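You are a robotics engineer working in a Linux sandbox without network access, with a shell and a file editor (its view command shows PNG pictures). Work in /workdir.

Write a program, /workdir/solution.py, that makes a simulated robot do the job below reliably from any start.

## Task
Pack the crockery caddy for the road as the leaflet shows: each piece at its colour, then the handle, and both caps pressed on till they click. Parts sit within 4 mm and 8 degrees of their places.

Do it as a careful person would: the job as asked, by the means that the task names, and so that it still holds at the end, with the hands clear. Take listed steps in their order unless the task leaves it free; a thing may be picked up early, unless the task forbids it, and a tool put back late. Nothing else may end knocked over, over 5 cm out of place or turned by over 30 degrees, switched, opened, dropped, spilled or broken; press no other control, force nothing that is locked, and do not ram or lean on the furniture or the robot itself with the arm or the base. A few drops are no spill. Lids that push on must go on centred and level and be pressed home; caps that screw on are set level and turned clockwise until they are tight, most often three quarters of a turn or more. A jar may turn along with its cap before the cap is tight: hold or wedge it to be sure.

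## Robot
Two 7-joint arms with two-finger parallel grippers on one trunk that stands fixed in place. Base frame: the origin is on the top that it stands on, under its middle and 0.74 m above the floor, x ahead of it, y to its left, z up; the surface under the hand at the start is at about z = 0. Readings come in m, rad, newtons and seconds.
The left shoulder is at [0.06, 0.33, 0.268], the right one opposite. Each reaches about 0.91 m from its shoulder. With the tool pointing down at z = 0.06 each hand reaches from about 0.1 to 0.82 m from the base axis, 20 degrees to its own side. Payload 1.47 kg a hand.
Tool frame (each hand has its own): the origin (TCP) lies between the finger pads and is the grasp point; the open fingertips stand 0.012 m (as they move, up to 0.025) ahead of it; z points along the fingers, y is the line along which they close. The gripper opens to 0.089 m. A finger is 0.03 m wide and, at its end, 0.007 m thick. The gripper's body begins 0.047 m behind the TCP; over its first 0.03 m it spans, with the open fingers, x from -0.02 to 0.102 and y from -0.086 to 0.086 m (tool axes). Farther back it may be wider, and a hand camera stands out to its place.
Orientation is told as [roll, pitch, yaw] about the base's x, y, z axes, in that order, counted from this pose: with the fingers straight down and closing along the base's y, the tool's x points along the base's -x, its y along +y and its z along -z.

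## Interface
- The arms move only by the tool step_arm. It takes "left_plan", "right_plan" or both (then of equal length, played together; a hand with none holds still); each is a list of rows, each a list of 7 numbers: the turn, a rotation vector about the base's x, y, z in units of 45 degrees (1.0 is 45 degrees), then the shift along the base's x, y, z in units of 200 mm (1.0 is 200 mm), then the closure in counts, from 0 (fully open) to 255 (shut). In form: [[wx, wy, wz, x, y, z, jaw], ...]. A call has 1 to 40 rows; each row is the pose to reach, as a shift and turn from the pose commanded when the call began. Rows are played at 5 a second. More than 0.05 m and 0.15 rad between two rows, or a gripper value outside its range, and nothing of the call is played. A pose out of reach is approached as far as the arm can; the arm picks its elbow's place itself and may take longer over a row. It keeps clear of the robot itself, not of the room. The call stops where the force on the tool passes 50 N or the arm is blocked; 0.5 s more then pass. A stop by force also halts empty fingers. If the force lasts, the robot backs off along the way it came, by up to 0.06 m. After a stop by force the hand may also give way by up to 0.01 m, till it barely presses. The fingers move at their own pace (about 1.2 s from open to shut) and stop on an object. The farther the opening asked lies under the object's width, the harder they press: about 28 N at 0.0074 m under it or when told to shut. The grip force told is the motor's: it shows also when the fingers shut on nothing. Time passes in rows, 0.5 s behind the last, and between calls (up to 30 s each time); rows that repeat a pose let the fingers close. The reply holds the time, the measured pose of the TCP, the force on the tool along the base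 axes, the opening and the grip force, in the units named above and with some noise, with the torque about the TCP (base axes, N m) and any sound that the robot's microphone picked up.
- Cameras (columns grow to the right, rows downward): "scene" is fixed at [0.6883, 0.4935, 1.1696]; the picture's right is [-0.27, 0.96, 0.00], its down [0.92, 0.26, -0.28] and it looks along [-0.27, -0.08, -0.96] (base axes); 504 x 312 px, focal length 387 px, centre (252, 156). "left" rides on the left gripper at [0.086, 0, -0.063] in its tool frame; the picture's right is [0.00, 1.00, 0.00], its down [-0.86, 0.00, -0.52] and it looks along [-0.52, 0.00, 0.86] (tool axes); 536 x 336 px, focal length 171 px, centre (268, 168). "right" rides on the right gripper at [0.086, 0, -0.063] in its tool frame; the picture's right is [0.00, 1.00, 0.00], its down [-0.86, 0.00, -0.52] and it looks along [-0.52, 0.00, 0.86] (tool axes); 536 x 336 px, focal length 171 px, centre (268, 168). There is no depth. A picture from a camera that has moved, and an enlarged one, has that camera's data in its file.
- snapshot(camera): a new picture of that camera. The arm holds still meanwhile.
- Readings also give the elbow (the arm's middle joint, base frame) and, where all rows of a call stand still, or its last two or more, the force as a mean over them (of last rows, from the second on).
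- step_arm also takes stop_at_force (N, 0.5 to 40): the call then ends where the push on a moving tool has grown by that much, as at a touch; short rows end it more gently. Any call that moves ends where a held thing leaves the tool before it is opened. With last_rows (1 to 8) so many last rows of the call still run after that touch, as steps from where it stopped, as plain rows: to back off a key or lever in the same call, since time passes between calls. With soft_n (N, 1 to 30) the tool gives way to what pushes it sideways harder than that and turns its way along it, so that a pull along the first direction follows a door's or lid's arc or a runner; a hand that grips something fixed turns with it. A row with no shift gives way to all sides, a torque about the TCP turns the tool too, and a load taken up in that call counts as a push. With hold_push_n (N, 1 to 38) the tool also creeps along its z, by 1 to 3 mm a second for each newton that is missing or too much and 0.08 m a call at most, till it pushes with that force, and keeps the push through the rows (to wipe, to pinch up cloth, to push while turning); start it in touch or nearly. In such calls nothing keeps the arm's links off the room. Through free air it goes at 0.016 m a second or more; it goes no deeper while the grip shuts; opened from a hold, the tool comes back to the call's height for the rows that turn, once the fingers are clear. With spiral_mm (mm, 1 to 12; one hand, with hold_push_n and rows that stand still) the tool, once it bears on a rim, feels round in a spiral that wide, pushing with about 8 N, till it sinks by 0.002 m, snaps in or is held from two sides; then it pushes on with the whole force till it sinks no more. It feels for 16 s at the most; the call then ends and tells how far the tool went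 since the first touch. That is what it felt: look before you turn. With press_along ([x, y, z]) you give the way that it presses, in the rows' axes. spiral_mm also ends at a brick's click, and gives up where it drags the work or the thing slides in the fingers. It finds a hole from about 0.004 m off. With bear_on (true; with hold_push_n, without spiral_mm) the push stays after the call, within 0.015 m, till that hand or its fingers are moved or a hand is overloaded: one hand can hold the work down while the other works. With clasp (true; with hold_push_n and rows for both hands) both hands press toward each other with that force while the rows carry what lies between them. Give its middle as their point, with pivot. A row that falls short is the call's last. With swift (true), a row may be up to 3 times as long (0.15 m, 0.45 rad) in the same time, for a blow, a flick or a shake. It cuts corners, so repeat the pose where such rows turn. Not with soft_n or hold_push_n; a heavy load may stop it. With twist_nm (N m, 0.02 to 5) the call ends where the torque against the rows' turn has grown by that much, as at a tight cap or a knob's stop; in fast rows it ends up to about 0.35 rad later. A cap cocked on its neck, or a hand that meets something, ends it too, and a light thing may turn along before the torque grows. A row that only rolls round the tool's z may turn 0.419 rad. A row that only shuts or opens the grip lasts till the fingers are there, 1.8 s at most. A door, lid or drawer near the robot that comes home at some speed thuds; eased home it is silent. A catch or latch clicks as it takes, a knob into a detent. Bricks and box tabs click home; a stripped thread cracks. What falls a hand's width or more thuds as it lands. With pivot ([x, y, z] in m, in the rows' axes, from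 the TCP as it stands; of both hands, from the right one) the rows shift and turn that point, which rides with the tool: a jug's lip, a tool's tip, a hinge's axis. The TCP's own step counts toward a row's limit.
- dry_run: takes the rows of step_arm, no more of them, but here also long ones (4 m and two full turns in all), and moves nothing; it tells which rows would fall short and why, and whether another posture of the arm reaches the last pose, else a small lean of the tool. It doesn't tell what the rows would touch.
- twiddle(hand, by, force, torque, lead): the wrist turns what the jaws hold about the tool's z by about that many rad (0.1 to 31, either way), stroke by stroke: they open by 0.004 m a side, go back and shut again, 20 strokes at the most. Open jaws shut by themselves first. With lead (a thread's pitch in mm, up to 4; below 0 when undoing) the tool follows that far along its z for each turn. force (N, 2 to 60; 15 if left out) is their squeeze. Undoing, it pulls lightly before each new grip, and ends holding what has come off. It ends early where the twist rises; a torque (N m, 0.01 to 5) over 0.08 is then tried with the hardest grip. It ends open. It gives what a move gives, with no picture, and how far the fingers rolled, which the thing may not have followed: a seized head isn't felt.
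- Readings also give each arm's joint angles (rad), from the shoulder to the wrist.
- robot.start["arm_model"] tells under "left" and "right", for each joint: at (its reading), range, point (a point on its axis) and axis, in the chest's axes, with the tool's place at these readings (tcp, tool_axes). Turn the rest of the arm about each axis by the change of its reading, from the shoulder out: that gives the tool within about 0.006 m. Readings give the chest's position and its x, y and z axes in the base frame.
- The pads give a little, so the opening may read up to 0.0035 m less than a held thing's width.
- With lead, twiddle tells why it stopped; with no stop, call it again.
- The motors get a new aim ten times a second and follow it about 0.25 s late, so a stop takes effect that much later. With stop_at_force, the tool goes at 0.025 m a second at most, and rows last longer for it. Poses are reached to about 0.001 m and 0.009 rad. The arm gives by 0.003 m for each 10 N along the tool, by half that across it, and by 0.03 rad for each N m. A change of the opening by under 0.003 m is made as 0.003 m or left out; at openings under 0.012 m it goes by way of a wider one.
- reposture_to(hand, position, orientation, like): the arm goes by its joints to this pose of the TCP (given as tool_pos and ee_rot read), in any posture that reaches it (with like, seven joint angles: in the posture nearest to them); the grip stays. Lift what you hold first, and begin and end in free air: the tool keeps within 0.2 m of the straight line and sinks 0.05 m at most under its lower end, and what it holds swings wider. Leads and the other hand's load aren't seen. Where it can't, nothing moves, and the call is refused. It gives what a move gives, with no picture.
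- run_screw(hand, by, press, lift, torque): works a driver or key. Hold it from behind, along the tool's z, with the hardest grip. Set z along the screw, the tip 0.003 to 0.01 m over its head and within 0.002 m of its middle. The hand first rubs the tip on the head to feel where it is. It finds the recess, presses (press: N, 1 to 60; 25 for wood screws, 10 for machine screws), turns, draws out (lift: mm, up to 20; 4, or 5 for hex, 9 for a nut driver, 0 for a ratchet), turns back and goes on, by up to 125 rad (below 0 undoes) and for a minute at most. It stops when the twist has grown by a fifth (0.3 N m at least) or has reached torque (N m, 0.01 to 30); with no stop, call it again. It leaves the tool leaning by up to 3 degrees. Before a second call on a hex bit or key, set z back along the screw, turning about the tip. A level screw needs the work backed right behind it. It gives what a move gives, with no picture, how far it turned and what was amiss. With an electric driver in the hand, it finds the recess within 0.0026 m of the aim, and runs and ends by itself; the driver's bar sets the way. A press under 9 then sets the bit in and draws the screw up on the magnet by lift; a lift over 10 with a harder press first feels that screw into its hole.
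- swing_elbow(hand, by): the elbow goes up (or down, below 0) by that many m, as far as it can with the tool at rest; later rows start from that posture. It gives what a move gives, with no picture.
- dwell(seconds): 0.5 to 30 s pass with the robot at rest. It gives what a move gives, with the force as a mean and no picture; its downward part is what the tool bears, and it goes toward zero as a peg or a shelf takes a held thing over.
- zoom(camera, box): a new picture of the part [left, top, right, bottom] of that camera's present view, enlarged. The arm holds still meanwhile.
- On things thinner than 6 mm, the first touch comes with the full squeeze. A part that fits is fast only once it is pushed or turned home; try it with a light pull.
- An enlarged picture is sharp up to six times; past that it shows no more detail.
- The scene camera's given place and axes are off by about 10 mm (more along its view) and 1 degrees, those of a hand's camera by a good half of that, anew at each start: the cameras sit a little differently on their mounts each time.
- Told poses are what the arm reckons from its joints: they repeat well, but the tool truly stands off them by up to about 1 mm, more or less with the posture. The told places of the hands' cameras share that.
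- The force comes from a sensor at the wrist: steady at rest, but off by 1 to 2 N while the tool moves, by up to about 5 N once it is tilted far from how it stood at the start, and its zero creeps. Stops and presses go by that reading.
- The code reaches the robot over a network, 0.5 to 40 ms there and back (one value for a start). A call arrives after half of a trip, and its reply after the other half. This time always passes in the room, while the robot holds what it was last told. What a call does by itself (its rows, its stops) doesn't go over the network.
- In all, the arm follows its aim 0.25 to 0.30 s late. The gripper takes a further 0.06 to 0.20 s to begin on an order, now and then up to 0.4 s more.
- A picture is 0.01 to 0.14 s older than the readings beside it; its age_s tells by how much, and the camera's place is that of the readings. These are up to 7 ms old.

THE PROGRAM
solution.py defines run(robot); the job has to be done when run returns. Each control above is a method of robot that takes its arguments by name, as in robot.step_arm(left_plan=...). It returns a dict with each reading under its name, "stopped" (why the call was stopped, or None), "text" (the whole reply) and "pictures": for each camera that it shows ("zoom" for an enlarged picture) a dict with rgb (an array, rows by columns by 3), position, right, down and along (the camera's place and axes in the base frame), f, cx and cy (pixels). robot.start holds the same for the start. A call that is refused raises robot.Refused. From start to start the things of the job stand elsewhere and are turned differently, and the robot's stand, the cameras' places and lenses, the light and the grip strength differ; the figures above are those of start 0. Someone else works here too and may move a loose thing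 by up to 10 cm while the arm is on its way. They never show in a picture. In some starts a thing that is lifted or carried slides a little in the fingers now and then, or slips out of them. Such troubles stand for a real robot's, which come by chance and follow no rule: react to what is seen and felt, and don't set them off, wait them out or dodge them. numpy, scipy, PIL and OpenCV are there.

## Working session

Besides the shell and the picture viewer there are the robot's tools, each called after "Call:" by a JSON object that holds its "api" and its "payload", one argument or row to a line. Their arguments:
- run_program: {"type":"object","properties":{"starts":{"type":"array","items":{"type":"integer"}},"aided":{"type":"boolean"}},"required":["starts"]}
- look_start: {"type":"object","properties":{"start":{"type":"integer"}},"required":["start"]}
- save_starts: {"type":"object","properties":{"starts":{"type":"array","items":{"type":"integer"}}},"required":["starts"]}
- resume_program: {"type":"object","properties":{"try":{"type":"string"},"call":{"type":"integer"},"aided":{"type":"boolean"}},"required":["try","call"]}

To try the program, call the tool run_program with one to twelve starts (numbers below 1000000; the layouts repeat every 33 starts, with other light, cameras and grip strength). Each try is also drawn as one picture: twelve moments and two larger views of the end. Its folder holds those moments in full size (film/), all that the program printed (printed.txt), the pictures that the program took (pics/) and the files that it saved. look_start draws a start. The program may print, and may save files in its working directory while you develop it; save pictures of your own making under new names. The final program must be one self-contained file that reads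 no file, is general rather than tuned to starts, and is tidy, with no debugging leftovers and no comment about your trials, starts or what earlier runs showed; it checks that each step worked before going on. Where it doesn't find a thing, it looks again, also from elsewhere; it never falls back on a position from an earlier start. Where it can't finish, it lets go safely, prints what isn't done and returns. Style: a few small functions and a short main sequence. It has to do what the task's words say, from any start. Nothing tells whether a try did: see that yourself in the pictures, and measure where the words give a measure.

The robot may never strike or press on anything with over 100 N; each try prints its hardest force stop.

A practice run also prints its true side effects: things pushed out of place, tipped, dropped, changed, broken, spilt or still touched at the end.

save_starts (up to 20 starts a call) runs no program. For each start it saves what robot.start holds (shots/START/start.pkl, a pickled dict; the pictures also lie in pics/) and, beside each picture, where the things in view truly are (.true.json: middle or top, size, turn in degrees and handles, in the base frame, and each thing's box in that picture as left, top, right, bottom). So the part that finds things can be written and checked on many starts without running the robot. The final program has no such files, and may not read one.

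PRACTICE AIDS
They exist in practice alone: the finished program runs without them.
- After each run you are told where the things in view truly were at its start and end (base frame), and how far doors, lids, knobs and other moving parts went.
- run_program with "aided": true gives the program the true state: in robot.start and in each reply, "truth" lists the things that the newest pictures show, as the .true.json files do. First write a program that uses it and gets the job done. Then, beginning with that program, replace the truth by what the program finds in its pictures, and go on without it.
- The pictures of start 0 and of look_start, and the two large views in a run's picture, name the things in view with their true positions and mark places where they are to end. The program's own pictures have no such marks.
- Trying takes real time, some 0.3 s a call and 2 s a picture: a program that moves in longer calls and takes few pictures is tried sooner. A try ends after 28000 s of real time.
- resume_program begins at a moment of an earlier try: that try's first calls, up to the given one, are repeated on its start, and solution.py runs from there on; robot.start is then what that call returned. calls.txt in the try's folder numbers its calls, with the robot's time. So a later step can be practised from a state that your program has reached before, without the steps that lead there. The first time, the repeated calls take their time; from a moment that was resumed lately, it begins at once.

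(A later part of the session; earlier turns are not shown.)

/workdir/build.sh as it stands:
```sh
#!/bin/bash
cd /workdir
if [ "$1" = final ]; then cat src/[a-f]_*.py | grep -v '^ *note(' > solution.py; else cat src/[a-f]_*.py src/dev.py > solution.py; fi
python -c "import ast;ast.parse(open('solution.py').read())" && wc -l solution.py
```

```bash
cd /workdir && cat src/c_arm.py src/dev.py && cat src/e_plan.py
```

```text
# ---------------------------------------------------------------- arms

DOWN = np.diag([-1., 1, -1, 1])
WIDEST = .0888


def tool_pose(at, yaw, tilt=0.0):
    return frame(at) @ spin("z", yaw) @ spin("y", tilt) @ DOWN


def fingertip(width):
    """How far the fingertips stand ahead of the TCP at this opening."""
    return np.sqrt(.055 ** 2 - (width / 2 - .009) ** 2) - .030


def hand_blocks(width):
    """Fingers and body of the gripper, each as the corners of its far and its near face."""
    tip, half = fingertip(width), width / 2
    blocks = [(box((-.015, .015), (s * half, s * (half + .007)), [tip]),
               box((-.017, .017), (s * half, s * (half + .034)), [tip - .06])) for s in (-1, 1)]
    for xs, y, zs in [((-.02, .02), half + .042, (-.045, -.085)), ((-.038, .038), .054, (-.075, -.16)),
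                      ((.04, .103), .022, (-.047, -.12)), ((-.056, -.04), .02, (-.07, -.12))]:
        blocks.append(tuple(box(xs, (-y, y), [z]) for z in zs))
    return blocks


@cache
def hand_points(width):
    """Points all over the gripper's surface, in the tool frame."""
    points = []
    for far, near in hand_blocks(width):
        corners = np.array([far, near]).reshape(2, 2, 2, 3)
        sides = near[2] - near[0], near[1] - near[0], near[0] - far[0]
        grid = box(*[np.linspace(0, 1, int(norm(side) / .012) + 2) for side in sides])
        u, v, w = (np.c_[1 - t, t] for t in grid[(grid % 1 == 0).any(1)].T)
        points.append(np.einsum("ni,nj,nk,kijc->nc", u, v, w, corners))
    return np.vstack(points)


class Arm:
    """One arm: its kinematics, its moves and its camera."""

    def __init__(self, robot, side):
        self.robot, self.side = robot, side
        model, chest = robot.start["arm_model"][side], np.array(robot.start["chest position"])
        self.zero, self.limits = np.array(model["at"]), np.array(model["range"])
        self.points = np.array(model["point"]) + chest
        self.axes = model["axis"] / norm(model["axis"], axis=1, keepdims=True)
        self.rest = frame(model["tcp"] + chest)
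        self.rest[:3, :3] = np.transpose(model["tool_axes"])
        self.foot = column(.062, 0, .34, self.points[0])
        self.mount = np.eye(4)      # from the camera's told pose to its true one
        self.gain = np.ones(3, np.float32)
        self.opening = WIDEST       # as last asked
        self.clicked = False
        self.read(robot.start)

    def read(self, reply):
        turn = Rotation.from_euler("xyz", reply[self.side + "_ee_rot"]).as_rotvec()
        self.pose = frame(reply[self.side + "_tool_pos"], turn) @ DOWN
        self.joints = np.array(reply[self.side + "_joint angles"])
        self.width = reply[self.side + "_width"]
        self.force = np.array(reply[self.side + "_ft_force"])
        self.clicked |= any(sound in str(reply.get("heard")) for sound in ("click", "snap"))
        return reply["stopped"]

    def forward(self, joints):
        """For each row of joint angles: the tool's pose, and a point and the axis of each joint."""
        chain, points, axes = np.tile(np.eye(4), (len(joints), 1, 1)), [], []
        for point, axis, angles in zip(self.points, self.axes, (joints - self.zero).T):
            points.append(chain[:, :3, :3] @ point + chain[:, :3, 3])
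            axes.append(chain[:, :3, :3] @ axis)
            chain = chain @ frame(point, np.outer(angles, axis)) @ frame(-point)
        return chain @ self.rest, np.stack(points, 1), np.stack(axes, 1)

    def follow(self, joints, poses, free=np.ones(7), steps=12):
        """The joint angles that small steps lead to, and by how much they miss the poses."""
        for _ in range(steps):
            reached, points, axes = self.forward(joints)
            shift, turn = offset(reached, poses)
            miss = np.c_[shift, .3 * turn]
            rates = np.concatenate([np.cross(axes, reached[:, None, :3, 3] - points), .3 * axes], 2) * free[:, None]
            step = (rates @ np.linalg.solve(rates.swapaxes(1, 2) @ rates + 1e-5 * np.eye(6), miss[..., None]))[..., 0]
            joints = joints + step / np.maximum(1, abs(step).max(1, keepdims=True) / .3)
        return joints, norm(miss, axis=1)

    def posture(self, poses, swing=0.0):
        """Joint angles for the poses with the elbow swung aside by that much, and their miss."""
        wrist = poses[:, :3, 3] - .247 * poses[:, :3, 2] - self.points[0]
        bearing = np.arctan2(wrist[:, 1], wrist[:, 0])
        yaw, way = np.arctan2(-poses[:, 0, 1], poses[:, 1, 1]), np.sign(self.axes[0, 2])
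        joints = np.tile([0, -.2, 0, 2., 0, 1.3, 0], (len(poses), 1))
        joints[:, 0], joints[:, 2] = way * bearing - swing, swing
        joints[:, 6] = way * (np.pi - (yaw - bearing) % (2 * np.pi))
        joints, miss = self.follow(joints, poses, np.arange(7) != 2, 16)
        joints[:, 6] = (joints[:, 6] + np.pi) % (2 * np.pi) - np.pi
        return joints, miss

    def order(self, control, **arguments):
        """Gives the robot an order; tells why it stopped on the way, if it did."""
        try:
            return self.read(getattr(self.robot, control)(**arguments))
        except self.robot.Refused as refusal:
            raise Trouble(f"the robot refused a move ({refusal})") from refusal

    def play(self, shifts, turns, **options):
        """Plays these shifts and turns, one a row."""
        jaw = round(255 * float(np.clip(1 - self.opening / WIDEST, 0, 1)))
        rows = [np.r_[turn / (np.pi / 4), shift / .2].tolist() + [jaw] for shift, turn in zip(shifts, turns)]
        return self.order("step_arm", **{self.side + "_plan": rows}, **options)

    def move(self, pose, stride=.045, **options):
        """Goes straight to the pose."""
        shift, turn = offset(self.pose, pose)
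        count = min(int(max(norm(shift) / stride, norm(turn) / .13)) + 1, 39)
        parts = np.minimum(np.arange(1, count + 2) / count, 1)
        return self.play(np.outer(parts, shift), np.outer(parts, turn), **options)

    def stay(self, rows=3, **options):
        return self.play(*np.zeros((2, rows, 3)), **options)

    def grip(self, opening):
        self.opening = opening
        self.stay()

    def swing(self, joints):
        """Goes by the joints to this posture."""
        pose = self.forward(joints[None])[0][0]
        turn = Rotation.from_matrix((pose @ DOWN)[:3, :3]).as_euler("xyz")
        return self.order("reposture_to", hand=self.side, position=pose[:3, 3].tolist(),
                          orientation=turn.tolist(), like=joints.tolist())


# ================================================================ practice logging
import pickle as _pickle, time as _time, traceback as _tb
_LOG = []
_NOTES = []
def note(*a):
    def f(x):
        if isinstance(x, np.ndarray): return '[' + ' '.join('%.1f' % v if abs(x).max() > .99 else '%.3f' % v for v in x.ravel()) + ']'
        return '%.3f' % x if isinstance(x, (float, np.floating)) else str(x)
    _NOTES.append('%4d ' % (len(_LOG) - 1) + ' '.join(map(f, a)))
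class _Spy:
    def __init__(s, robot):
        s._r = robot; s.start = robot.start; s.Refused = robot.Refused
        _LOG.append(('start', {}, robot.start, _time.time()))
    def __getattr__(s, name):
        f = getattr(s._r, name)
        def call(**k):
            try:
                r = f(**k)
            except s._r.Refused as e:
                _LOG.append((name, k, {'refused': str(e)}, _time.time())); print('REFUSED', len(_LOG) - 1, name, str(e)[:200]); raise
            _LOG.append((name, k, r, _time.time()))
            return r
        return call
_run = run
def run(robot):
    try:
        _run(_Spy(robot))
    except Exception:
        print(_tb.format_exc()[-330:])
    finally:
        _pickle.dump(_LOG, open('log.pkl', 'wb'))
        open('notes.txt', 'w').write('\n'.join(_NOTES) + '\n')
        print('real s', round(_time.time() - _LOG[0][3]), 'cpu s', round(_time.process_time()), 'calls', len(_LOG))

# ---------------------------------------------------------------- planning

ROOM = [solid(box(*spans)) for spans in [((-1, 1), (-1.5, 1.5), (-1, 0)),           # the table
                                         ((-1, -.18), (-1.5, 1.5), (0, 2)),         # the wall behind it
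                                         ((-.14, .042), (-.042, .042), (0, .11)),   # the robot's clamp
                                         ((-.08, -.01), (-.03, .03), (0, 2))]]      # and its pole
SWINGS = np.array([0, -.4, .4, -.8, .8, -1.2, 1.2])
ROOMY = 6       # a way that costs less than this is good enough
TRAVEL = .23        # hand and load travel above this height


def crowding(solids, points, least, scale, radius=0.0):
    """For each set of points: a cost that grows as they near the solids, and is infinite too near."""
    cost = np.zeros(len(points))
    if len(points):
        centres = points.mean(1)
        spread = norm(points - centres[:, None], axis=2).max() + np.max(radius) + least + 5 * scale
        for planes in solids:
            near = (gap(planes, centres) < spread) & np.isfinite(cost)
            room = (gap(planes, points[near]) - radius).min(1) - least
            cost[near] += np.where(room > 0, np.exp(-abs(room) / scale), np.inf)
    return cost


def link_cost(arm, joints, solids):
    """The cost of each posture: the links near solids or the arm's own foot, the joints near their ends."""
    tool, points, axes = arm.forward(joints)
    shoulder, upper, elbow, wrist, hand = points[:, (0, 2, 3, 4, 6)].swapaxes(0, 1)
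    forearm = wrist - axes[:, 4] * ((wrist - elbow) * axes[:, 4]).sum(1, keepdims=True) * .65
    balls = np.stack([.7 * shoulder + .3 * upper, .4 * shoulder + .6 * upper, upper, elbow, forearm,
                      (forearm + wrist) / 2, wrist, hand, hand + .07 * tool[:, :3, 2]], 1)
    radii = np.array([.058, .058, .06, .068, .055, .05, .06, .052, .045])
    play = np.minimum(joints - arm.limits[:, 0], arm.limits[:, 1] - joints).min(1)
    others = [planes for planes in solids if planes is not arm.foot]
    return (3 * crowding(others, balls, .008, .015, radii) + 3 * crowding([arm.foot], balls[:, 5:], .02, .02, radii[5:])
            + np.where(play > .1, 3 * np.exp(-abs(play) / .15), np.inf))


def above(thing, pose, tools, width):
    """The tool poses raised to where the hand and the thing in it can travel."""
    lowest = np.minimum(apply(tools, hand_points(width))[..., 2].min(-1), apply(pose, thing.shape.points)[:, 2].min())
    return lifted(tools, np.maximum(TRAVEL - lowest, .04))


def grasps(grip):
    """The tool poses of this grip, in the thing's frame."""
    tools = tool_pose((0, 0, 0), np.add(grip.sides, np.pi / 2)[:, None], np.array([grip.leans])).reshape(-1, 4, 4)
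    return frame(grip.pivot, (0, grip.slope, 0)) @ tools @ frame((0, 0, grip.bite - fingertip(grip.width)))


def approach_costs(arms, thing, pose, holds, widths, solids, least=.001):
    """For each arm: the cost of each hold, turned in all ways that are alike, and the posture to come down from.

    The widths are those of the open and the shut fingers."""
    tools = (pose @ thing.shape.alike @ holds[:, None]).reshape(-1, 4, 4)
    cost = np.where(tools[:, 2, 2] < -.5, 2 + 2 * tools[:, 2, 2], np.inf)
    for rise, width in [(0, widths[0]), (.05, widths[0]), (0, widths[1])]:
        ok = np.isfinite(cost)
        cost[ok] += crowding(solids, apply(lifted(tools[ok], rise), hand_points(width)), least, .006)
    for arm in arms:
        costs, postures = cost.copy(), np.zeros((len(tools), 7))
        ok = np.isfinite(cost) & (norm(pose[:2, 3] - arm.points[0, :2]) < .8)
        costs[~ok] = np.inf
        if ok.any():
            low, swing = np.repeat(tools[ok], len(SWINGS), 0), np.tile(SWINGS, ok.sum())
            high = above(thing, pose, low, widths[1])
            start, miss = arm.posture(high, swing)
            total, joints = np.where(miss < 1e-4, .6 * abs(swing), np.inf), start.copy()
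            for part in np.linspace(0, 1, 4):
                go = np.isfinite(total)
                if go.any():
                    joints[go], miss = arm.follow(joints[go], (high + part * (low - high))[go], steps=4)
                    total[go] += np.where(miss < 1e-4, link_cost(arm, joints[go], solids) / 3, np.inf)
            best = total.reshape(ok.sum(), -1).argmin(1) + np.arange(ok.sum()) * len(SWINGS)
            costs[ok], postures[ok] = cost[ok] + total[best], start[best]
        yield costs.reshape(len(holds), -1), postures.reshape(len(holds), -1, 7)


@dataclass
class Approach:
    """A way to bring an arm's hand to a thing: straight down from a posture."""
    cost: float
    arm: Arm
    posture: np.ndarray
    grip: Grip
    hold: np.ndarray        # the tool's pose in the thing's frame


def plan_take(arms, thing, goal, solids, busy):
    """The best way to take the thing so that it can be set down at the goal, or None."""
    ways = []
    for grip in thing.grips:
        holds = grasps(grip)
        takes = approach_costs(arms, thing, thing.pose, holds, (grip.opening, grip.width), solids)
        puts = approach_costs(arms, thing, goal, holds, (grip.loose, grip.width), solids)
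        for arm, (take, postures), (put, _) in zip(arms, takes, puts):
            cost = take + put.min(1, keepdims=True) + (arm is not busy)
            i, j = np.unravel_index(cost.argmin(), cost.shape)
            ways.append(Approach(cost[i, j], arm, postures[i, j], grip, thing.shape.alike[j] @ holds[i]))
        way = min(ways, key=lambda way: way.cost)
        if way.cost < ROOMY:
            break
    return way if np.isfinite(way.cost) else None


def plan_put(arm, thing, grip, hold, goal, solids):
    """The best way to set down at the goal a thing that is held like that, or None."""
    (cost, postures), = approach_costs([arm], thing, goal, hold[None], (grip.loose, grip.width), solids, -.002)
    j = cost.argmin()
    return Approach(cost[0, j], arm, postures[0, j], grip, thing.shape.alike[j] @ hold) if np.isfinite(cost[0, j]) else None


def free_spots(solids, near):
    """Upright poses on the table, well apart and turned in several ways; first the roomy ones near this point."""
    spots = box(np.arange(.2, .51, .02), np.arange(-.2, .85, .02), [.005])
    room = np.min([gap(planes, spots) for planes in solids], 0)
    merit = np.where(room > .05, np.minimum(room, .09) - .1 * norm(spots - near, axis=1), -np.inf)
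    while np.isfinite(merit.max()):
        spot = spots[merit.argmax()]
        yield from frame(spot * (1, 1, 0)) @ ROUND[::6]
        merit[norm(spots - spot, axis=1) < .1] = -np.inf


def route(arm, end, points, solids):
    """Postures that lead the arm, and these points of its tool frame, freely to the end posture."""
    def cost(way):
        joints = np.vstack([np.linspace(a, b, 12)[1:] for a, b in zip(way, way[1:])])
        crowded = crowding(solids, apply(arm.forward(joints)[0], points), .004, .012) + link_cost(arm, joints, solids)
        return crowded.max() + abs(np.diff(way, axis=0)).sum()

    direct = np.linspace(arm.joints, end, 3)
    ways = [direct[::2]]
    for rise in (.04, .08, .14, .2):
        raised = arm.follow(direct, lifted(arm.forward(direct)[0], rise))[0]
        ways += [np.r_[direct[:1], via, direct[2:]] for via in (raised[1:2], raised)]
    costs = [cost(way) for way in ways]
    if np.isinf(min(costs)):
        raise Trouble("there is no free way for the arm")
    way = ways[np.argmin(costs)]
    return [stop for a, b in zip(way, way[1:]) for stop in np.linspace(a, b, int(abs(b - a).max() / .9) + 2)[1:]]
```

```bash
cd /workdir && cat src/f_cell.py
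```

```text
# ---------------------------------------------------------------- the work

PARKED = dict(left=tool_pose((.36, .72, .36), -1.7, -.6), right=tool_pose((.40, -.46, .35), 1.7, -.7))
LOOKOUTS = dict(right=[((.36, -.12, .28), -2.9, .1), ((.30, .10, .28), -4.5, 0), ((.33, .20, .28), -3.0, -.2),
                       ((.28, .22, .28), -1.4, .35), ((.27, .12, .28), .2, 0), ((.25, -.05, .30), -1.5, .2)],
                left=[((.28, .72, .32), -1.57, .2), ((.42, .62, .30), -3.14, 0), ((.38, .47, .30), -4.7, 0),
                      ((.40, .18, .30), -4.7, 0), ((.42, 0, .30), -3.6, 0), ((.43, .30, .28), -3.14, 0),
                      ((.38, .42, .30), -1.3, 0)])
CHECKS = [LOOKOUTS["left"][k] for k in (3, 5, 6)]
TILES = ([20, 0, 288, 168], [248, 0, 516, 168], [134, 110, 402, 278])
IN_HAND = (.005, .001, .005, .01, .1, .01)      # how far a held thing may be off, in the tool frame
IN_SEAT = (.004, .004, .002, .07, .07, .1)      # and a packed thing, in its own
NEAR = .05      # the hand looks from this far above its grasp
FOUND = .3      # the least support for a thing that is there
HOME = .0035    # a thing that is lowered to within this of its place is in it
PRESSES = [Grip((0, .014 * np.cos(lean), CAP_TOP + .014 * np.sin(lean)), 0, 0, 0, (-lean,))     # with the fingertips' edge
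           for lean in (.17, .34, .5)]


class Cell:
    """The robot, and what it knows of the things on the table."""

    def __init__(self, robot):
        self.robot = robot
        self.arms = [Arm(robot, side) for side in LOOKOUTS]
        self.idle, self.arm = self.arms     # the parked arm and the one at work
        self.steps = steps()
        self.caddy, self.rack = Thing("caddy", caddy()), Thing("plate rack", RACK)
        self.parts = [thing for step in self.steps for thing in step]
        self.sought = [Thing("leaflet", leaflet()), Thing("spoon stand", stand())] + self.parts
        self.held = self.grip = self.hold = self.origin = self.bias = None
        self.surveys = 0

    def blockers(self, *but):
        things = [thing for thing in [self.caddy, self.rack] + self.sought if thing.pose is not None and thing not in but]
        return [arm.foot for arm in self.arms] + [planes for thing in things for planes in thing.solids()]

    def goal(self, thing):
        return self.caddy.pose @ thing.seat

    def place(self, thing, pose):
        """Takes note of where a thing is; what is packed goes with the caddy."""
        for part in self.parts:
            if thing is self.caddy and part.packed:
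                part.pose = pose @ inv(thing.pose) @ part.pose
        thing.pose = pose

    def plan(self, thing, goal, without=()):
        return plan_take(self.arms, thing, goal, ROOM + self.blockers(thing, *without), self.arm)

    # ------------------------------------------------------------ getting about

    def outline(self):
        """Points on the hand and on what it holds, in the tool frame."""
        if not self.held:
            return hand_points(self.arm.opening)
        return np.r_[hand_points(self.grip.width), apply(inv(self.hold), self.held.shape.points)]

    def travel(self, posture):
        for stop in route(self.arm, posture, self.outline(), ROOM + self.blockers(self.held)):
            if self.arm.swing(stop):
                raise Trouble("the arm was stopped on its way")

    def go(self, pose):
        self.travel(self.arm.posture(pose[None])[0][0])

    def park(self):
        self.go(PARKED[self.arm.side])

    def use(self, arm):
        if arm is not self.arm:
            self.park()
            self.idle, self.arm = self.arm, arm

    def rise(self):
        """Goes straight up, gently at first, to where the hand can travel."""
        arm = self.arm
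        height = TRAVEL - apply(arm.pose, self.outline())[:, 2].min()
        start = arm.pose
        if height > 0 and (arm.move(lifted(start, .03), stride=.01) or height > .03 and arm.move(lifted(start, height))):
            raise Trouble("the hand was stopped on its way up")

    # ------------------------------------------------------------ looking

    def look(self, *subjects, boxes=(), arm=None):
        """A picture from a hand, by default the working one, and enlargements of these sets of points."""
        arm = arm or self.arm
        wide = View(self.robot.snapshot(camera=arm.side)["pictures"][arm.side], arm, True)
        boxes = list(boxes) + [wide.box_round(points) for points in subjects if wide.shows(points) > .1]
        return [wide] + [View(self.robot.zoom(camera=arm.side, box=b)["pictures"]["zoom"], arm, False) for b in boxes]

    def tour(self, arm, lookouts, *subjects, boxes=(), aside=0):
        views = []
        self.use(arm)
        for at, yaw, tilt in lookouts:
            self.go(tool_pose(np.add(at, (.03 * aside, 0, .04 * aside)), yaw + .3 * aside, tilt))
            views += self.look(*subjects, boxes=boxes)
        return views

    def calibrate(self, arm, views):
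        """Sets the camera's colours by the table, and its place on the hand by the caddy."""
        balance(arm, views)
        outlines = self.caddy.shape.outlines
        for pose in candidates(self.caddy.shape, [view for view in views if view.wide], TABLE, []):
            pose = fit(outlines, pose, views, reaches=(.02, .015) + COARSE, arm=arm)
            if support(outlines, pose, views) > FOUND:
                for view in views:
                    view.develop()
                return pose
            arm.mount = np.eye(4)
        raise Trouble("the caddy is not to be seen")

    def is_there(self, thing, views):
        """Whether the pictures show the thing near where it is known to be; if so, that is corrected."""
        if thing.pose is None:
            return False
        shape, blockers = thing.shape, self.blockers(thing)
        pose = fit(shape.outlines, thing.pose, views, blockers, np.minimum(shape.slack, IN_SEAT), COARSE[1:])
        score = support(shape.outlines, pose, views, blockers)
        note("  there", thing.name, (pose[:3, 3] - thing.pose[:3, 3]) * 1000, score)
        if score > FOUND:
            self.place(thing, pose)
        return score > FOUND

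    def survey(self):
        """Finds all things from the lookouts of both hands, which differ from one survey to the next."""
        views, first, aside = [], self.caddy.pose is None, self.surveys % 2
        self.surveys += 1
        for arm in self.arms:
            own = self.tour(arm, LOOKOUTS[arm.side], boxes=TILES, aside=aside)
            found = self.calibrate(arm, own) if first else self.caddy.pose
            views += own
        self.caddy.pose = found
        if not first:
            self.find_again(self.caddy, views, TABLE)
        lost = [thing for thing in self.sought if not thing.packed and not self.is_there(thing, views)]
        for thing in lost:
            thing.pose = None
        for thing in lost:
            pose, score = search(thing.shape, views, self.blockers(), TABLE)
            thing.pose = pose if score > FOUND else None
            note("  search", thing.name, None if pose is None else pose[:3, 3], score) if not first or score < .38 else 0
        plates = np.array([thing.pose for thing in self.steps[0] if thing.pose is not None])
        if first and len(plates):
            self.rack.pose = frame(plates[:, :3, 3].mean(0) * (1, 1, 0), (0, 0, np.arctan2(*plates[0, 1::-1, 0])))

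    def find_again(self, thing, views, area):
        """If the thing is in plain view but no longer where it was, finds it within the area; tells if it did."""
        shape, blockers = thing.shape, self.blockers(thing, *[part for part in self.parts if part.packed and thing is self.caddy])
        before = support(shape.outlines, thing.pose, views, blockers, .002)
        if before > FOUND / 2 or max(view.shows(thing.points, blockers) for view in views if view.wide) < .2:
            return False
        pose, score = search(shape, views, blockers, area)
        note("  doubt", thing.name, before, score, None if pose is None else (pose - thing.pose)[:3, 3] * 1000)
        if score > FOUND:
            self.place(thing, pose)
        return score > FOUND

    def notice_changes(self, views):
        """Whether any loose thing near the hand has been moved; if so, it is found anew."""
        near = [thing for thing in [self.caddy] + self.sought[1:] if thing.pose is not None and not thing.packed
                and thing is not self.held and norm((thing.pose - self.arm.pose)[:2, 3]) < .3]
        return any([self.find_again(thing, views, np.tile(thing.pose[:2, 3], 2) + (-.13, -.13, .13, .13)) for thing in near])

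    def has_slid(self, views):
        """Whether the held thing has slid, as its own hand and the parked one see it; if so, the hold is corrected."""
        arm, thing = self.arm, self.held
        shape = thing.shape
        views = [view.corrected(arm.pose @ self.bias @ inv(arm.pose)) for view in views] + self.look(thing.points, arm=self.idle)
        blockers = self.blockers(thing) + [solid(apply(arm.pose, np.r_[block])) for block in hand_blocks(arm.width)[:3]]
        note("  watch", len(self.look(self.caddy.points, arm=self.idle)))
        starts = [lifted(arm.pose @ spin("y", turn) @ inv(self.hold), -drop) for drop in (0, .006) for turn in (0, -.12, .12)]
        poses = [fit(shape.outlines, start, views, blockers, IN_HAND, FINE, about=arm.pose) for start in starts]
        scores = [support(shape.outlines, pose, views, blockers) for pose in poses + [thing.pose]]
        seen = poses[np.argmax(scores[:-1])]
        slid = norm(apply(seen - thing.pose, shape.points), axis=1).max() > .003 and max(scores) > scores[-1] + .15
        note("  hold", norm(apply(seen - thing.pose, shape.points), axis=1).max() * 1000, apply(seen - thing.pose, shape.middle)[0] * 1000, np.degrees(norm(offset(seen, thing.pose)[1])), max(scores[:-1]), scores[-1], "SLID" * int(slid))
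        if slid:
            self.hold = inv(seen) @ arm.pose
        return slid

    # ------------------------------------------------------------ handling

    def reach(self, thing, spot):
        """Brings the open fingers just above the thing, to take it to the spot or else to its place."""
        for _ in range(3):
            way = self.plan(thing, self.goal(thing) if spot is None else spot)
            if not way:
                raise Trouble("there is no room to take it")
            note(thing.name, way.cost, way.arm.side, "tilt", np.degrees(np.arcsin((thing.pose @ way.hold)[2, 0])))
            self.use(way.arm)
            self.travel(way.posture)
            if self.notice_changes(self.look(boxes=TILES)):
                continue
            self.arm.opening = way.grip.opening
            if self.arm.move(lifted(thing.pose @ way.hold, NEAR), stop_at_force=8):
                raise Trouble("the hand met something")
            views = self.look(thing.points)
            if not self.notice_changes(views):
                if self.is_there(thing, views):
                    return way
                thing.pose = None
                raise Trouble("it is not where it was")
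            self.rise()
        raise Trouble("things keep moving")

    def take(self, thing, spot=None):
        """Grips the thing and lifts it."""
        way = self.reach(thing, spot)
        arm, grip = way.arm, way.grip
        arm.move(lifted(thing.pose @ way.hold, NEAR - .008))
        if arm.move(thing.pose @ way.hold, stop_at_force=6):
            raise Trouble("the fingers met something")
        arm.grip(0)
        note("  width", arm.width * 1000, grip.width * 1000, arm.force)
        if not max(grip.width - .004, .0015) < arm.width < grip.width + .004:
            raise Trouble("the fingers did not close on it")
        seen = fit(thing.shape.outlines, thing.pose, self.look(thing.points), self.blockers(thing), IN_HAND, FINE, about=arm.pose)
        across = arm.pose[:3, 1] * (arm.pose[:3, 1] @ apply(seen - thing.pose, thing.shape.middle)[0])
        note("  bias", (seen - thing.pose)[:3, 3] * 1000, across * 1000)
        self.held, self.grip, self.origin = thing, grip, frame(across) @ thing.pose
        self.hold, self.bias = inv(self.origin) @ arm.pose, inv(arm.pose) @ self.origin @ inv(seen) @ arm.pose
        self.rise()

    def carry(self, spot=None):
        """Brings the held thing just above the spot, or else above its place."""
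        arm, thing = self.arm, self.held
        for _ in range(4):
            goal = self.goal(thing) if spot is None else spot
            way = plan_put(arm, thing, self.grip, self.hold, goal, ROOM + self.blockers(thing))
            if not way:
                raise Trouble("there is no room to set it down")
            self.travel(way.posture)
            if arm.width < self.grip.width / 2:
                raise Trouble("it slipped out of the fingers")
            self.hold, thing.pose = way.hold, arm.pose @ inv(way.hold)
            views = self.look(thing.points, self.caddy.points)
            if not self.has_slid(views) | self.notice_changes(views):
                if arm.move(lifted(goal @ self.hold, thing.entry + .012), stop_at_force=8):
                    raise Trouble("it met something on its way down")
                return
        raise Trouble("it keeps sliding in the fingers")

    def aim(self):
        """Looks closely at the caddy round the held thing's place; gives the tool's pose with the thing in it."""
        thing, outlines = self.held, self.caddy.shape.outlines
        thing.pose, mouth = self.arm.pose @ inv(self.hold), lifted(self.goal(thing), thing.entry)
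        views = self.look(np.r_[apply(mouth, thing.shape.points), apply(self.goal(thing), thing.shape.points)])
        seen = fit(outlines, self.caddy.pose, views, self.blockers(), (.003, .003, .001, 1e-5, 1e-5, .005), COARSE[1:], about=frame(mouth[:3, 3]))
        shift = (seen @ thing.seat - self.goal(thing))[:3, 3]
        note("  caddy", shift * 1000, support(outlines, seen, views, self.blockers()))
        self.place(self.caddy, frame(shift * (1, 1, 0)) @ self.caddy.pose)
        return self.goal(thing) @ self.hold

    def insert(self):
        """Lowers the held thing into its place, feeling for the way in where it has to."""
        arm, thing = self.arm, self.held
        for _ in range(4):
            self.carry()
            home = self.aim()
            arm.move(lifted(home, thing.entry + .005), stride=.005)
            arm.move(lifted(home, -.002), stride=.002, stop_at_force=5)
            note("  down", (arm.pose - home)[:3, 3] * 1000, arm.force)
            if (arm.pose - home)[2, 3] > HOME:
                arm.stay(hold_push_n=10, spiral_mm=3, press_along=[0, 0, -1])
                note("  spiral", (arm.pose - home)[:3, 3] * 1000, arm.force, arm.width * 1000)
            if (arm.pose - home)[2, 3] < HOME:
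                return
            self.rise()
        raise Trouble("it does not go into its place")

    def release(self, pose):
        """Lets go of the held thing, which stands at this pose."""
        self.held.pose, self.held = pose, None
        self.arm.grip(self.grip.loose)
        self.rise()

    def set_down(self, spot):
        self.carry(spot)
        self.arm.move(lifted(spot @ self.hold, -.003), stride=.002, stop_at_force=4)
        self.release(spot)

    def press(self, cap):
        """Presses the cap down with the shut fingertips till it clicks."""
        way = self.plan(replace(cap, grips=PRESSES), cap.pose, [cap])
        if not way:
            raise Trouble("there is no room to press it")
        arm = way.arm
        self.use(arm)
        arm.clicked = False
        arm.grip(0)
        self.travel(way.posture)
        top = cap.pose @ way.hold
        arm.move(lifted(top, .008), stop_at_force=5)
        arm.move(lifted(top, -.003), stride=.002, stop_at_force=4)
        note("  touch", (arm.pose - top)[:3, 3] * 1000, arm.force)
        for force in (15, 26, 38):
            if not arm.clicked:
                arm.stay(8, hold_push_n=force, press_along=[0, 0, -1])
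                note("  press", force, (arm.pose - top)[:3, 3] * 1000, arm.force, arm.clicked)
        if not arm.clicked:
            arm.move(lifted(top, -.013), stride=.0005)
            note("  press hard", (arm.pose - top)[:3, 3] * 1000, arm.force, arm.clicked)
        self.rise()
        if not arm.clicked:
            raise Trouble("it does not click")

    def pack(self, thing):
        self.take(thing)
        self.arm.clicked = False
        self.insert()
        self.release(self.goal(thing))
        if thing in self.steps[-1] and not self.arm.clicked:
            self.press(thing)
        thing.packed = True

    def set_aside(self, thing):
        """Stands the thing on a free spot from which it can be packed."""
        for spot in free_spots(self.blockers(), self.caddy.pose[:3, 3]) if thing not in self.steps[0] else ():
            if self.plan(thing, spot) and self.plan(replace(thing, pose=spot), self.goal(thing), self.parts):
                note("ASIDE", thing.name, spot[:2, 3])
                self.take(thing, spot)
                return self.set_down(spot)
        raise Trouble("there is no room to take it")

    def make_room(self, thing):
        """Sets aside a loose thing that is in the way of packing this one, or else this one."""
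        ends = np.array([thing.pose, self.goal(thing)])
        others = [other for other in self.parts if other is not thing and not other.packed and other.pose is not None]
        others.sort(key=lambda other: norm((ends - other.pose)[:, :2, 3], axis=1).min())
        self.set_aside(next((other for k, other in enumerate(others[:4]) if self.plan(thing, ends[1], others[:k + 1])), thing))

    def will_be_cornered(self, thing):
        """Whether there will be no way to pack the thing once those before it are in the caddy."""
        before = [replace(part, pose=self.goal(part)) for part in self.parts[:self.parts.index(thing)]]
        solids = ROOM + self.blockers(*self.parts) + [planes for part in before for planes in part.solids()]
        return not plan_take(self.arms, thing, self.goal(thing), solids, self.arm)

    def recover(self):
        """Puts back what the hand still holds, and gets the hand clear."""
        arm = self.arm
        if self.held and arm.width > self.grip.width / 2:
            self.rise()
            self.set_down(self.origin)
        elif self.held:
            self.release(self.origin)
        else:
            arm.grip(min(round(arm.width + .01, 3), WIDEST))
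            self.rise()

    def inspect(self, step):
        """Looks at the caddy from three sides; what does not sit in its place no longer counts as packed."""
        packed = [thing for thing in self.parts if thing.packed]
        views = self.tour(self.arms[1], CHECKS, self.caddy.points, *[thing.points for thing in step if thing.packed])
        self.is_there(self.caddy, views)
        for thing in packed:
            shape, goal, blockers = thing.shape, self.goal(thing), self.blockers(thing)
            seen = fit(shape.outlines, goal, views, blockers, IN_SEAT, COARSE[1:])
            scores = [support(shape.outlines, pose, views, blockers) for pose in (goal, seen)]
            off = abs(apply(seen - goal, shape.middle)).max()
            note("  seated", thing.name, apply(seen - goal, shape.middle)[0] * 1000, np.degrees(offset(goal, seen)[1]), *scores) if thing in step or off > .002 else 0
            if scores[1] < FOUND / 2 or off > .004 and scores[1] > scores[0] + .15:
                note("MISPLACED", thing.name)
                thing.pose, thing.packed = seen, False


def do_step(cell, step):
    """Packs the things of a step, each as soon as there is room, and checks that they sit right."""
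    due = cell.parts[:cell.parts.index(step[-1]) + 1]
    for _ in range(3 * len(step) + 3):
        left = [thing for thing in due if not thing.packed and thing.troubles < TRIES]
        if not left:
            return
        thing = left[0]
        try:
            if thing.pose is None:
                thing.troubles += 1
                cell.survey()
                continue
            thing = next((thing for thing in left if thing.pose is not None and cell.plan(thing, cell.goal(thing))), None)
            if not thing:
                thing = left[0]
                cell.make_room(thing)
                continue
            cell.pack(thing)
            if left == [thing]:
                cell.inspect(step)
        except Trouble as trouble:
            note("TROUBLE", thing.name, trouble)
            thing.troubles += 1
            cell.recover()


TRIES = 4


def run(robot):
    cell = Cell(robot)
    for arm in cell.arms:
        arm.move(lifted(arm.pose, max(0, .37 - arm.pose[2, 3])))
    cell.survey()
    for thing in cell.parts[4:]:
        if thing.pose is not None and cell.will_be_cornered(thing):
            try:
                cell.set_aside(thing)
            except Trouble:
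                cell.recover()
    for step in cell.steps:
        do_step(cell, step)
    cell.park()
    print("not done:", [thing.name for thing in cell.parts if not thing.packed])
```

```bash
cd /workdir && cat src/d_vision.py; cat holds.py sh.py; ./build.sh
```

```text
# ---------------------------------------------------------------- seeing

TABLE_COLOUR = np.array([205, 175, 140.])
TINTS = dict(red=(1, -1, 0), yellow=(0, 1, -1), green=(-1, 1, 0), blue=(-1, 0, 1), wood=(1, 0, -1),
             white=(.4, .4, .4), black=(-.4, -.4, -.4))
TESTS = dict(red=lambda r, g, b: r > 1.6 * g,
             yellow=lambda r, g, b: (b < .52 * g) & (g > .66 * r) & (g < r),
             green=lambda r, g, b: (g > 1.2 * r) & (g > 1.2 * b),
             blue=lambda r, g, b: (b > 1.3 * r) & (b > 1.1 * g),
             wood=lambda r, g, b: (r > 1.3 * g) & (r < 1.7 * g) & (b < .7 * g),
             black=lambda r, g, b: r + g + b < 270,
             grey=lambda r, g, b: (b > .76 * r) & (b < 1.2 * r) & (r > 70),
             white=lambda r, g, b: b > 175,
             paper=lambda r, g, b: (b > .76 * r) & (g > 125))
TABLE = (-.1, -.4, .62, 1.0)        # where things are looked for: least x and y, most x and y
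CELL = .003
COARSE = (.012, .008, .005, .003, .002, .0015)  # how far from an outline its edge is sought, step by step
FINE = COARSE[2:]


class View:
    """A picture from a hand's camera, with the fingers blanked out."""

    def __init__(self, picture, arm, wide):
        self.arm, self.tool, self.width, self.wide = arm, arm.pose, arm.width, wide
        self.told = frame(picture["position"], Rotation.from_matrix(
            np.transpose([picture["right"], picture["down"], picture["along"]])).as_rotvec())
        self.focal, self.centre = picture["f"], np.array([picture["cx"], picture["cy"]]) - .5
        self.raw = cv2.GaussianBlur(picture["rgb"].astype(np.float32), (0, 0), .7)
        self.develop()

    def develop(self):
        self.image = self.raw * self.arm.gain
        for far, near in hand_blocks(self.width)[:3]:
            corners = apply(self.tool, np.r_[far, near])
            shape = np.vstack([self.project(corners + d)[0] for d in box(*[(-.001, .001)] * 3)])
            cv2.fillConvexPoly(self.image, cv2.convexHull(shape.astype(np.int32)), (np.nan,) * 3)

    @property
    def pose(self):
        return self.told @ self.arm.mount

    def corrected(self, change):
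        """The same picture, as from a camera whose pose is changed by that much."""
        view = copy(self)
        view.told = change @ self.told
        return view

    def project(self, points):
        local = apply(inv(self.pose), points)
        return self.focal * local[:, :2] / np.maximum(local[:, 2:], .005) + self.centre, local[:, 2]

    @property
    def size(self):
        return np.array(self.raw.shape[1::-1])

    def shows(self, points, blockers=()):
        """The share of the points that are in sight."""
        pixels, depth = self.project(points)
        inside = (depth > .02) & (pixels > 0).all(1) & (pixels < self.size - 1).all(1)
        clear = np.isfinite(self.image[pixels[inside, 1].astype(int), pixels[inside, 0].astype(int), 0])
        return (clear & ~hidden(blockers, self.pose[:3, 3], points[inside])).sum() / len(points)

    def box_round(self, points):
        """The part of the picture to enlarge so as to see these points."""
        pixels = np.clip(self.project(points)[0], 0, self.size)
        half = self.size / 2 * np.clip(((np.ptp(pixels, axis=0) + 24) / self.size).max(), .17, .9)
        middle = np.clip((pixels.min(0) + pixels.max(0)) / 2, half, self.size - half)
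        return np.r_[middle - half, middle + half].tolist()

    def from_above(self, image, z, area):
        """The image as it falls on the level z: rows along x, columns along y, NaN where it doesn't."""
        lens = np.array([[self.focal, 0, self.centre[0]], [0, self.focal, self.centre[1]], [0, 0, 1]])
        level = np.array([[0, CELL, area[0]], [CELL, 0, area[1]], [0, 0, z], [0, 0, 1]])
        warp = lens @ inv(self.pose)[:3] @ level
        rows, columns = round((area[2] - area[0]) / CELL), round((area[3] - area[1]) / CELL)
        result = cv2.warpPerspective(image, warp, (columns, rows), flags=cv2.INTER_LINEAR | cv2.WARP_INVERSE_MAP,
                                     borderValue=(np.nan,) * 3)
        result[warp[2, 0] * np.arange(columns) + warp[2, 1] * np.arange(rows)[:, None] + warp[2, 2] < .02] = np.nan
        return result

    def trace(self, points, colour, reach, blockers):
        """Seeks the edge of a convex feature along its outline.

        Gives a row for each spot in sight: the spot, the outline's normal there, how far along it
        the edge lies (NaN if there is none) and the size of a pixel."""
        pixels, depth = self.project(points)
        if depth.min() < .01 or (pixels.max(0) < 0).any() or (pixels.min(0) > self.size).any():
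            return np.empty((0, 8))
        first = cv2.convexHull(pixels.astype(np.float32), returnPoints=False)[:, 0]
        second = np.roll(first, -1)
        sides = pixels[second] - pixels[first]
        lengths = norm(sides, axis=1) + 1e-9
        sides = sides / lengths[:, None]
        bends = norm(np.roll(sides, 1, 0) - sides, axis=1) + norm(np.roll(sides, -1, 0) - sides, axis=1)
        ends = np.r_[0, np.cumsum(lengths / lengths.sum() + .5 * bends / (bends.sum() + 1e-9) * np.minimum(1, lengths / .3))]
        count = int(np.clip(lengths.sum() / 5, 8, 80))
        side, part = np.divmod(np.interp((np.arange(count) + .5) / count * ends[-1], ends, np.arange(len(ends))), 1)
        side = side.astype(int)
        spots = points[first[side]] + part[:, None] * (points[second[side]] - points[first[side]])
        normals = sides[side] @ [[0, -1], [1, 0]]
        pixels, depth = self.project(spots)

        span = np.maximum(reach * self.focal / depth, 2.5)
        across = np.linspace(-1, 1, 2 * int(min(40, span.max() * 1.5)) + 1)

        def sample(shift):
            at = (pixels[:, None] + (np.outer(span, across) + shift)[..., None] * normals[:, None]).astype(np.float32)
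            return cv2.remap(self.image, at, None, cv2.INTER_LINEAR, borderValue=(np.nan,) * 3)

        inside = sample(-1)
        step = inside - sample(1)
        strength = step @ np.float32(TINTS[colour]) if colour in TINTS else .6 * norm(step, axis=2)
        left, middle, right = strength[:, :-2], strength[:, 1:-1], strength[:, 2:]
        peaks = np.where((middle >= left) & (middle > right) & (middle > 5), np.sqrt(abs(middle)), 0)
        for other in COLOURS:
            if colour in COLOURS and colour != other:
                peaks[TESTS[other](*cv2.split(inside[:, 1:-1]))] = 0
        best = np.arange(count), np.argmax(peaks * (1 - .6 * across[1:-1] ** 2), 1)
        fraction = .5 * (left - right)[best] / np.minimum((left - 2 * middle + right)[best], -1e-6)
        found = np.where(peaks[best] > 0, span * (across[best[1] + 1] + fraction * (across[1] - across[0])), np.nan)

        pixel = depth / self.focal
        slant = ((pixels - self.centre) * normals).sum(1) / self.focal
        rows = np.c_[spots, np.c_[normals, -slant] @ self.pose[:3, :3].T, found * pixel, pixel]
        rows = rows[np.isfinite(strength[:, len(across) // 2])]
        return rows[~hidden(blockers, self.pose[:3, 3], rows[:, :3])]


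def balance(arm, views):
    """Sets the camera's gains so that the table has its usual colour."""
    table = np.vstack([view.from_above(view.image, 0, (.1, -.2, .5, .8))[::4, ::4].reshape(-1, 3) for view in views])
    table = table[table.sum(1) > np.nanmedian(table.sum(1))]
    arm.gain = np.float32(arm.gain * TABLE_COLOUR / np.median(table, 0))
    for view in views:
        view.develop()


def is_free(shape, pose, blockers):
    return all(gap(planes, apply(pose, shape.middle)) > .003 for planes in blockers)


def candidates(shape, views, area, blockers, count=4):
    """The free poses at which the colours in the pictures speak most for the shape."""
    border = int(max(norm(points, axis=1).max() for points, _, _ in shape.marks) / CELL) + 2
    wider = np.add(area, np.array([-1, -1, 1, 1]) * border * CELL)
    masks, layers = {}, {}

    def layer(colour, z):
        if colour not in masks:
            masks[colour] = [TESTS[colour](*cv2.split(view.image)) + 0 * view.image[..., 0] for view in views]
        if (colour, z) not in layers:
            seen = np.array([view.from_above(mask, z, wider) for view, mask in zip(views, masks[colour])])
            layers[colour, z] = np.nansum(seen, 0) / (np.isfinite(seen).sum(0) + np.float32(.5))
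        return layers[colour, z]

    votes = []
    for attitude in shape.rests:
        vote = 0
        for points, colour, weight in shape.marks:
            for x, y, z in np.rint(apply(attitude, points) / CELL).astype(int):
                vote = vote + weight / len(points) * layer(colour, z * CELL)[border + x:x - border, border + y:y - border]
        votes.append(vote)
    which, vote = np.argmax(votes, 0), np.max(votes, 0)
    poses = []
    while len(poses) < count and vote.max() > .1:
        i, j = np.unravel_index(vote.argmax(), vote.shape)
        pose = frame((area[0] + i * CELL, area[1] + j * CELL, 0)) @ shape.rests[which[i, j]]
        if is_free(shape, pose, blockers):
            poses.append(pose)
        vote[max(i - 6, 0):i + 7, max(j - 6, 0):j + 7] = 0
    return poses


def edges(outlines, pose, views, reach, blockers):
    return np.vstack([view.trace(apply(pose, points), colour, reach, blockers)
                      for view in views for points, colour in outlines])


def fit(outlines, pose, views, blockers=(), slack=STANDING, reaches=COARSE, about=None, arm=None):
    """Moves the pose until the outlines lie on edges; with an arm, its camera's mount as well.

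    The slack is told in the frame about, by default the pose's own."""
    slack = np.r_[slack, np.full(6 * bool(arm), .02)]
    total, pivot = np.zeros(len(slack)), np.eye(4) if about is None else inv(pose) @ about
    for reach in reaches:
        rates, misses = [], []
        for view in views:
            rows = edges(outlines, pose, [view], reach, blockers)
            rows = rows[np.isfinite(rows[:, 6])]
            spots, normals = rows[:, :3], rows[:, 3:6]
            frames = [(1, pose @ pivot)] + [(-1, view.pose)] * bool(arm)
            rates.append(np.hstack([sign * part @ at[:3, :3] for sign, at in frames
                                    for part in (normals, np.cross(spots - at[:3, 3], normals))]))
            misses.append(rows[:, 6:])
        rates, (miss, pixel) = np.vstack(rates), np.vstack(misses).T
        noise, step = np.hypot(pixel, .0005), np.zeros(len(slack))
        for scale in (reach, reach / 2, reach / 4, reach / 6, reach / 6):
            weight = 1 / noise ** 2 / (1 + ((miss - rates @ step) / np.maximum(scale, pixel / 2)) ** 2)
            step = np.linalg.solve(rates.T * weight @ rates + np.diag(slack ** -2), rates.T @ (weight * miss) - total / slack ** 2)
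        pose, total = pose @ pivot @ frame(step[:3], step[3:6]) @ inv(pivot), total + step
        if arm:
            arm.mount = arm.mount @ frame(step[6:9], step[9:])
    return pose


def support(outlines, pose, views, blockers=(), tolerance=.001):
    miss, pixel = edges(outlines, pose, views, 3 * tolerance, blockers)[:, 6:].T
    return np.nansum(np.exp(-(miss / np.hypot(.7 * pixel, tolerance)) ** 2)) / (len(miss) + 10)


def search(shape, views, blockers, area):
    """The pose within the area at which the pictures show the shape best, and how well they do."""
    wide = [view for view in views if view.wide]
    plain = shape.outlines if shape.doubts is None else shape.outlines[:1]
    reaches = (.03, .02) * bool(norm(shape.middle) > .15) + COARSE
    poses = [fit(plain, pose, wide, blockers, shape.slack, reaches) for pose in candidates(shape, wide, area, blockers)]
    poses = [pose for pose in poses if is_free(shape, pose, blockers)]
    if not poses:
        return None, 0
    pose = max(poses, key=lambda pose: support(plain, pose, wide, blockers))
    if shape.doubts is not None:
        pose = max(pose @ shape.doubts, key=lambda pose: support(shape.outlines[1:], pose, views, blockers, .0015))
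        twins = pose @ shape.doubts[::len(shape.doubts) // 2]
        pose = max((fit(shape.outlines, twin, views, blockers, shape.slack, FINE) for twin in twins),
                   key=lambda pose: support(shape.outlines[1:], pose, views, blockers))
    return pose, support(shape.outlines, pose, wide, blockers)
from lab import *
import re
def episodes(run):
    """(name, [snapshot ids while held])"""
    notes=[l for l in open(run+'/notes.txt')]
    eps=[];cur=None
    for l in notes:
        m=re.match(r' *(\d+) (\S.*?) (\d+\.\d+|inf) (left|right) tilt (\S+)',l)
        if m: cur=dict(name=m[2],side=m[4],tilt=float(m[5]),ids=[],notes=[]); eps.append(cur)
        m=re.match(r' *(\d+)   (bias|hold|there) (.*)',l)
        if m and cur and (m[2]!='there' or (not cur['ids'] and cur['name'] in m[3])): cur['ids'].append(int(m[1])); cur['notes'].append(m[2]+' '+m[3][:6])
    return eps
if __name__=='__main__':
  for run in sys.argv[1:]:
    L=pickle.load(open(run+'/log.pkl','rb')); robot=types.SimpleNamespace(start=L[0][2]); A={s:Arm(robot,s) for s in('left','right')}
    print(run)
    for e in episodes(run):
        out=[];p0=None
        for i,n in list(zip(e['ids'],e['notes']))[1:]:
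            a=A[e['side']]; a.read([l[2] for l in L[i-8:i+1] if 'left_ee_rot' in l[2]][-1]); t=[x for x in L[i][2]['truth'] if x['name'].replace('picnic ','')==e['name']]
            if not t: out.append('--'); continue
            p=apply(inv(a.pose),np.array([t[0]['centre']]))[0]*1000
            if p0 is None: p0=p
            d=p-p0
            out.append(('(%.0f %.0f %.0f t%d)'%(*d,t[0]['tilt']) if norm(d)>1.9 else '.')+(n[5:9] if n.startswith('hold') and float(n[5:9])>3 else ''))
        if any(o not in('.','--') for o in out): print('  ',e['name'],int(e['tilt']),e['ids'][1:2],' '.join(out))
import pickle,sys,numpy as np
L=pickle.load(open(sys.argv[1]+'/log.pkl','rb')); a,b=int(sys.argv[2]),int(sys.argv[3])
for i,l in list(enumerate(L))[a:b]:
    r=l[2]; k=l[1]
    side='left' if 'left_plan' in k else 'right' if 'right_plan' in k else k.get('hand')
    if 'refused' in r: print(i,l[0],r); continue
    if side:
        extra=[x for x in r['text'].split('\n') if not x.startswith(('left_','right_','chest','clock'))]
        print(i,l[0][:4],side[0],len(k.get(side+'_plan',[])),'t',r['clock'],r[side+'_tool_pos'],r[side+'_ee_rot'],'F',r[side+'_ft_force'],'T',r[side+'_wrist_torque'],'w',r[side+'_width'],r[side+'_gripper_force'],r['stopped'] or '',*extra,'[%.1fs]'%(l[3]-L[i-1][3]))
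    else: print(i,l[0],end='; ')
1222 solution.py
```

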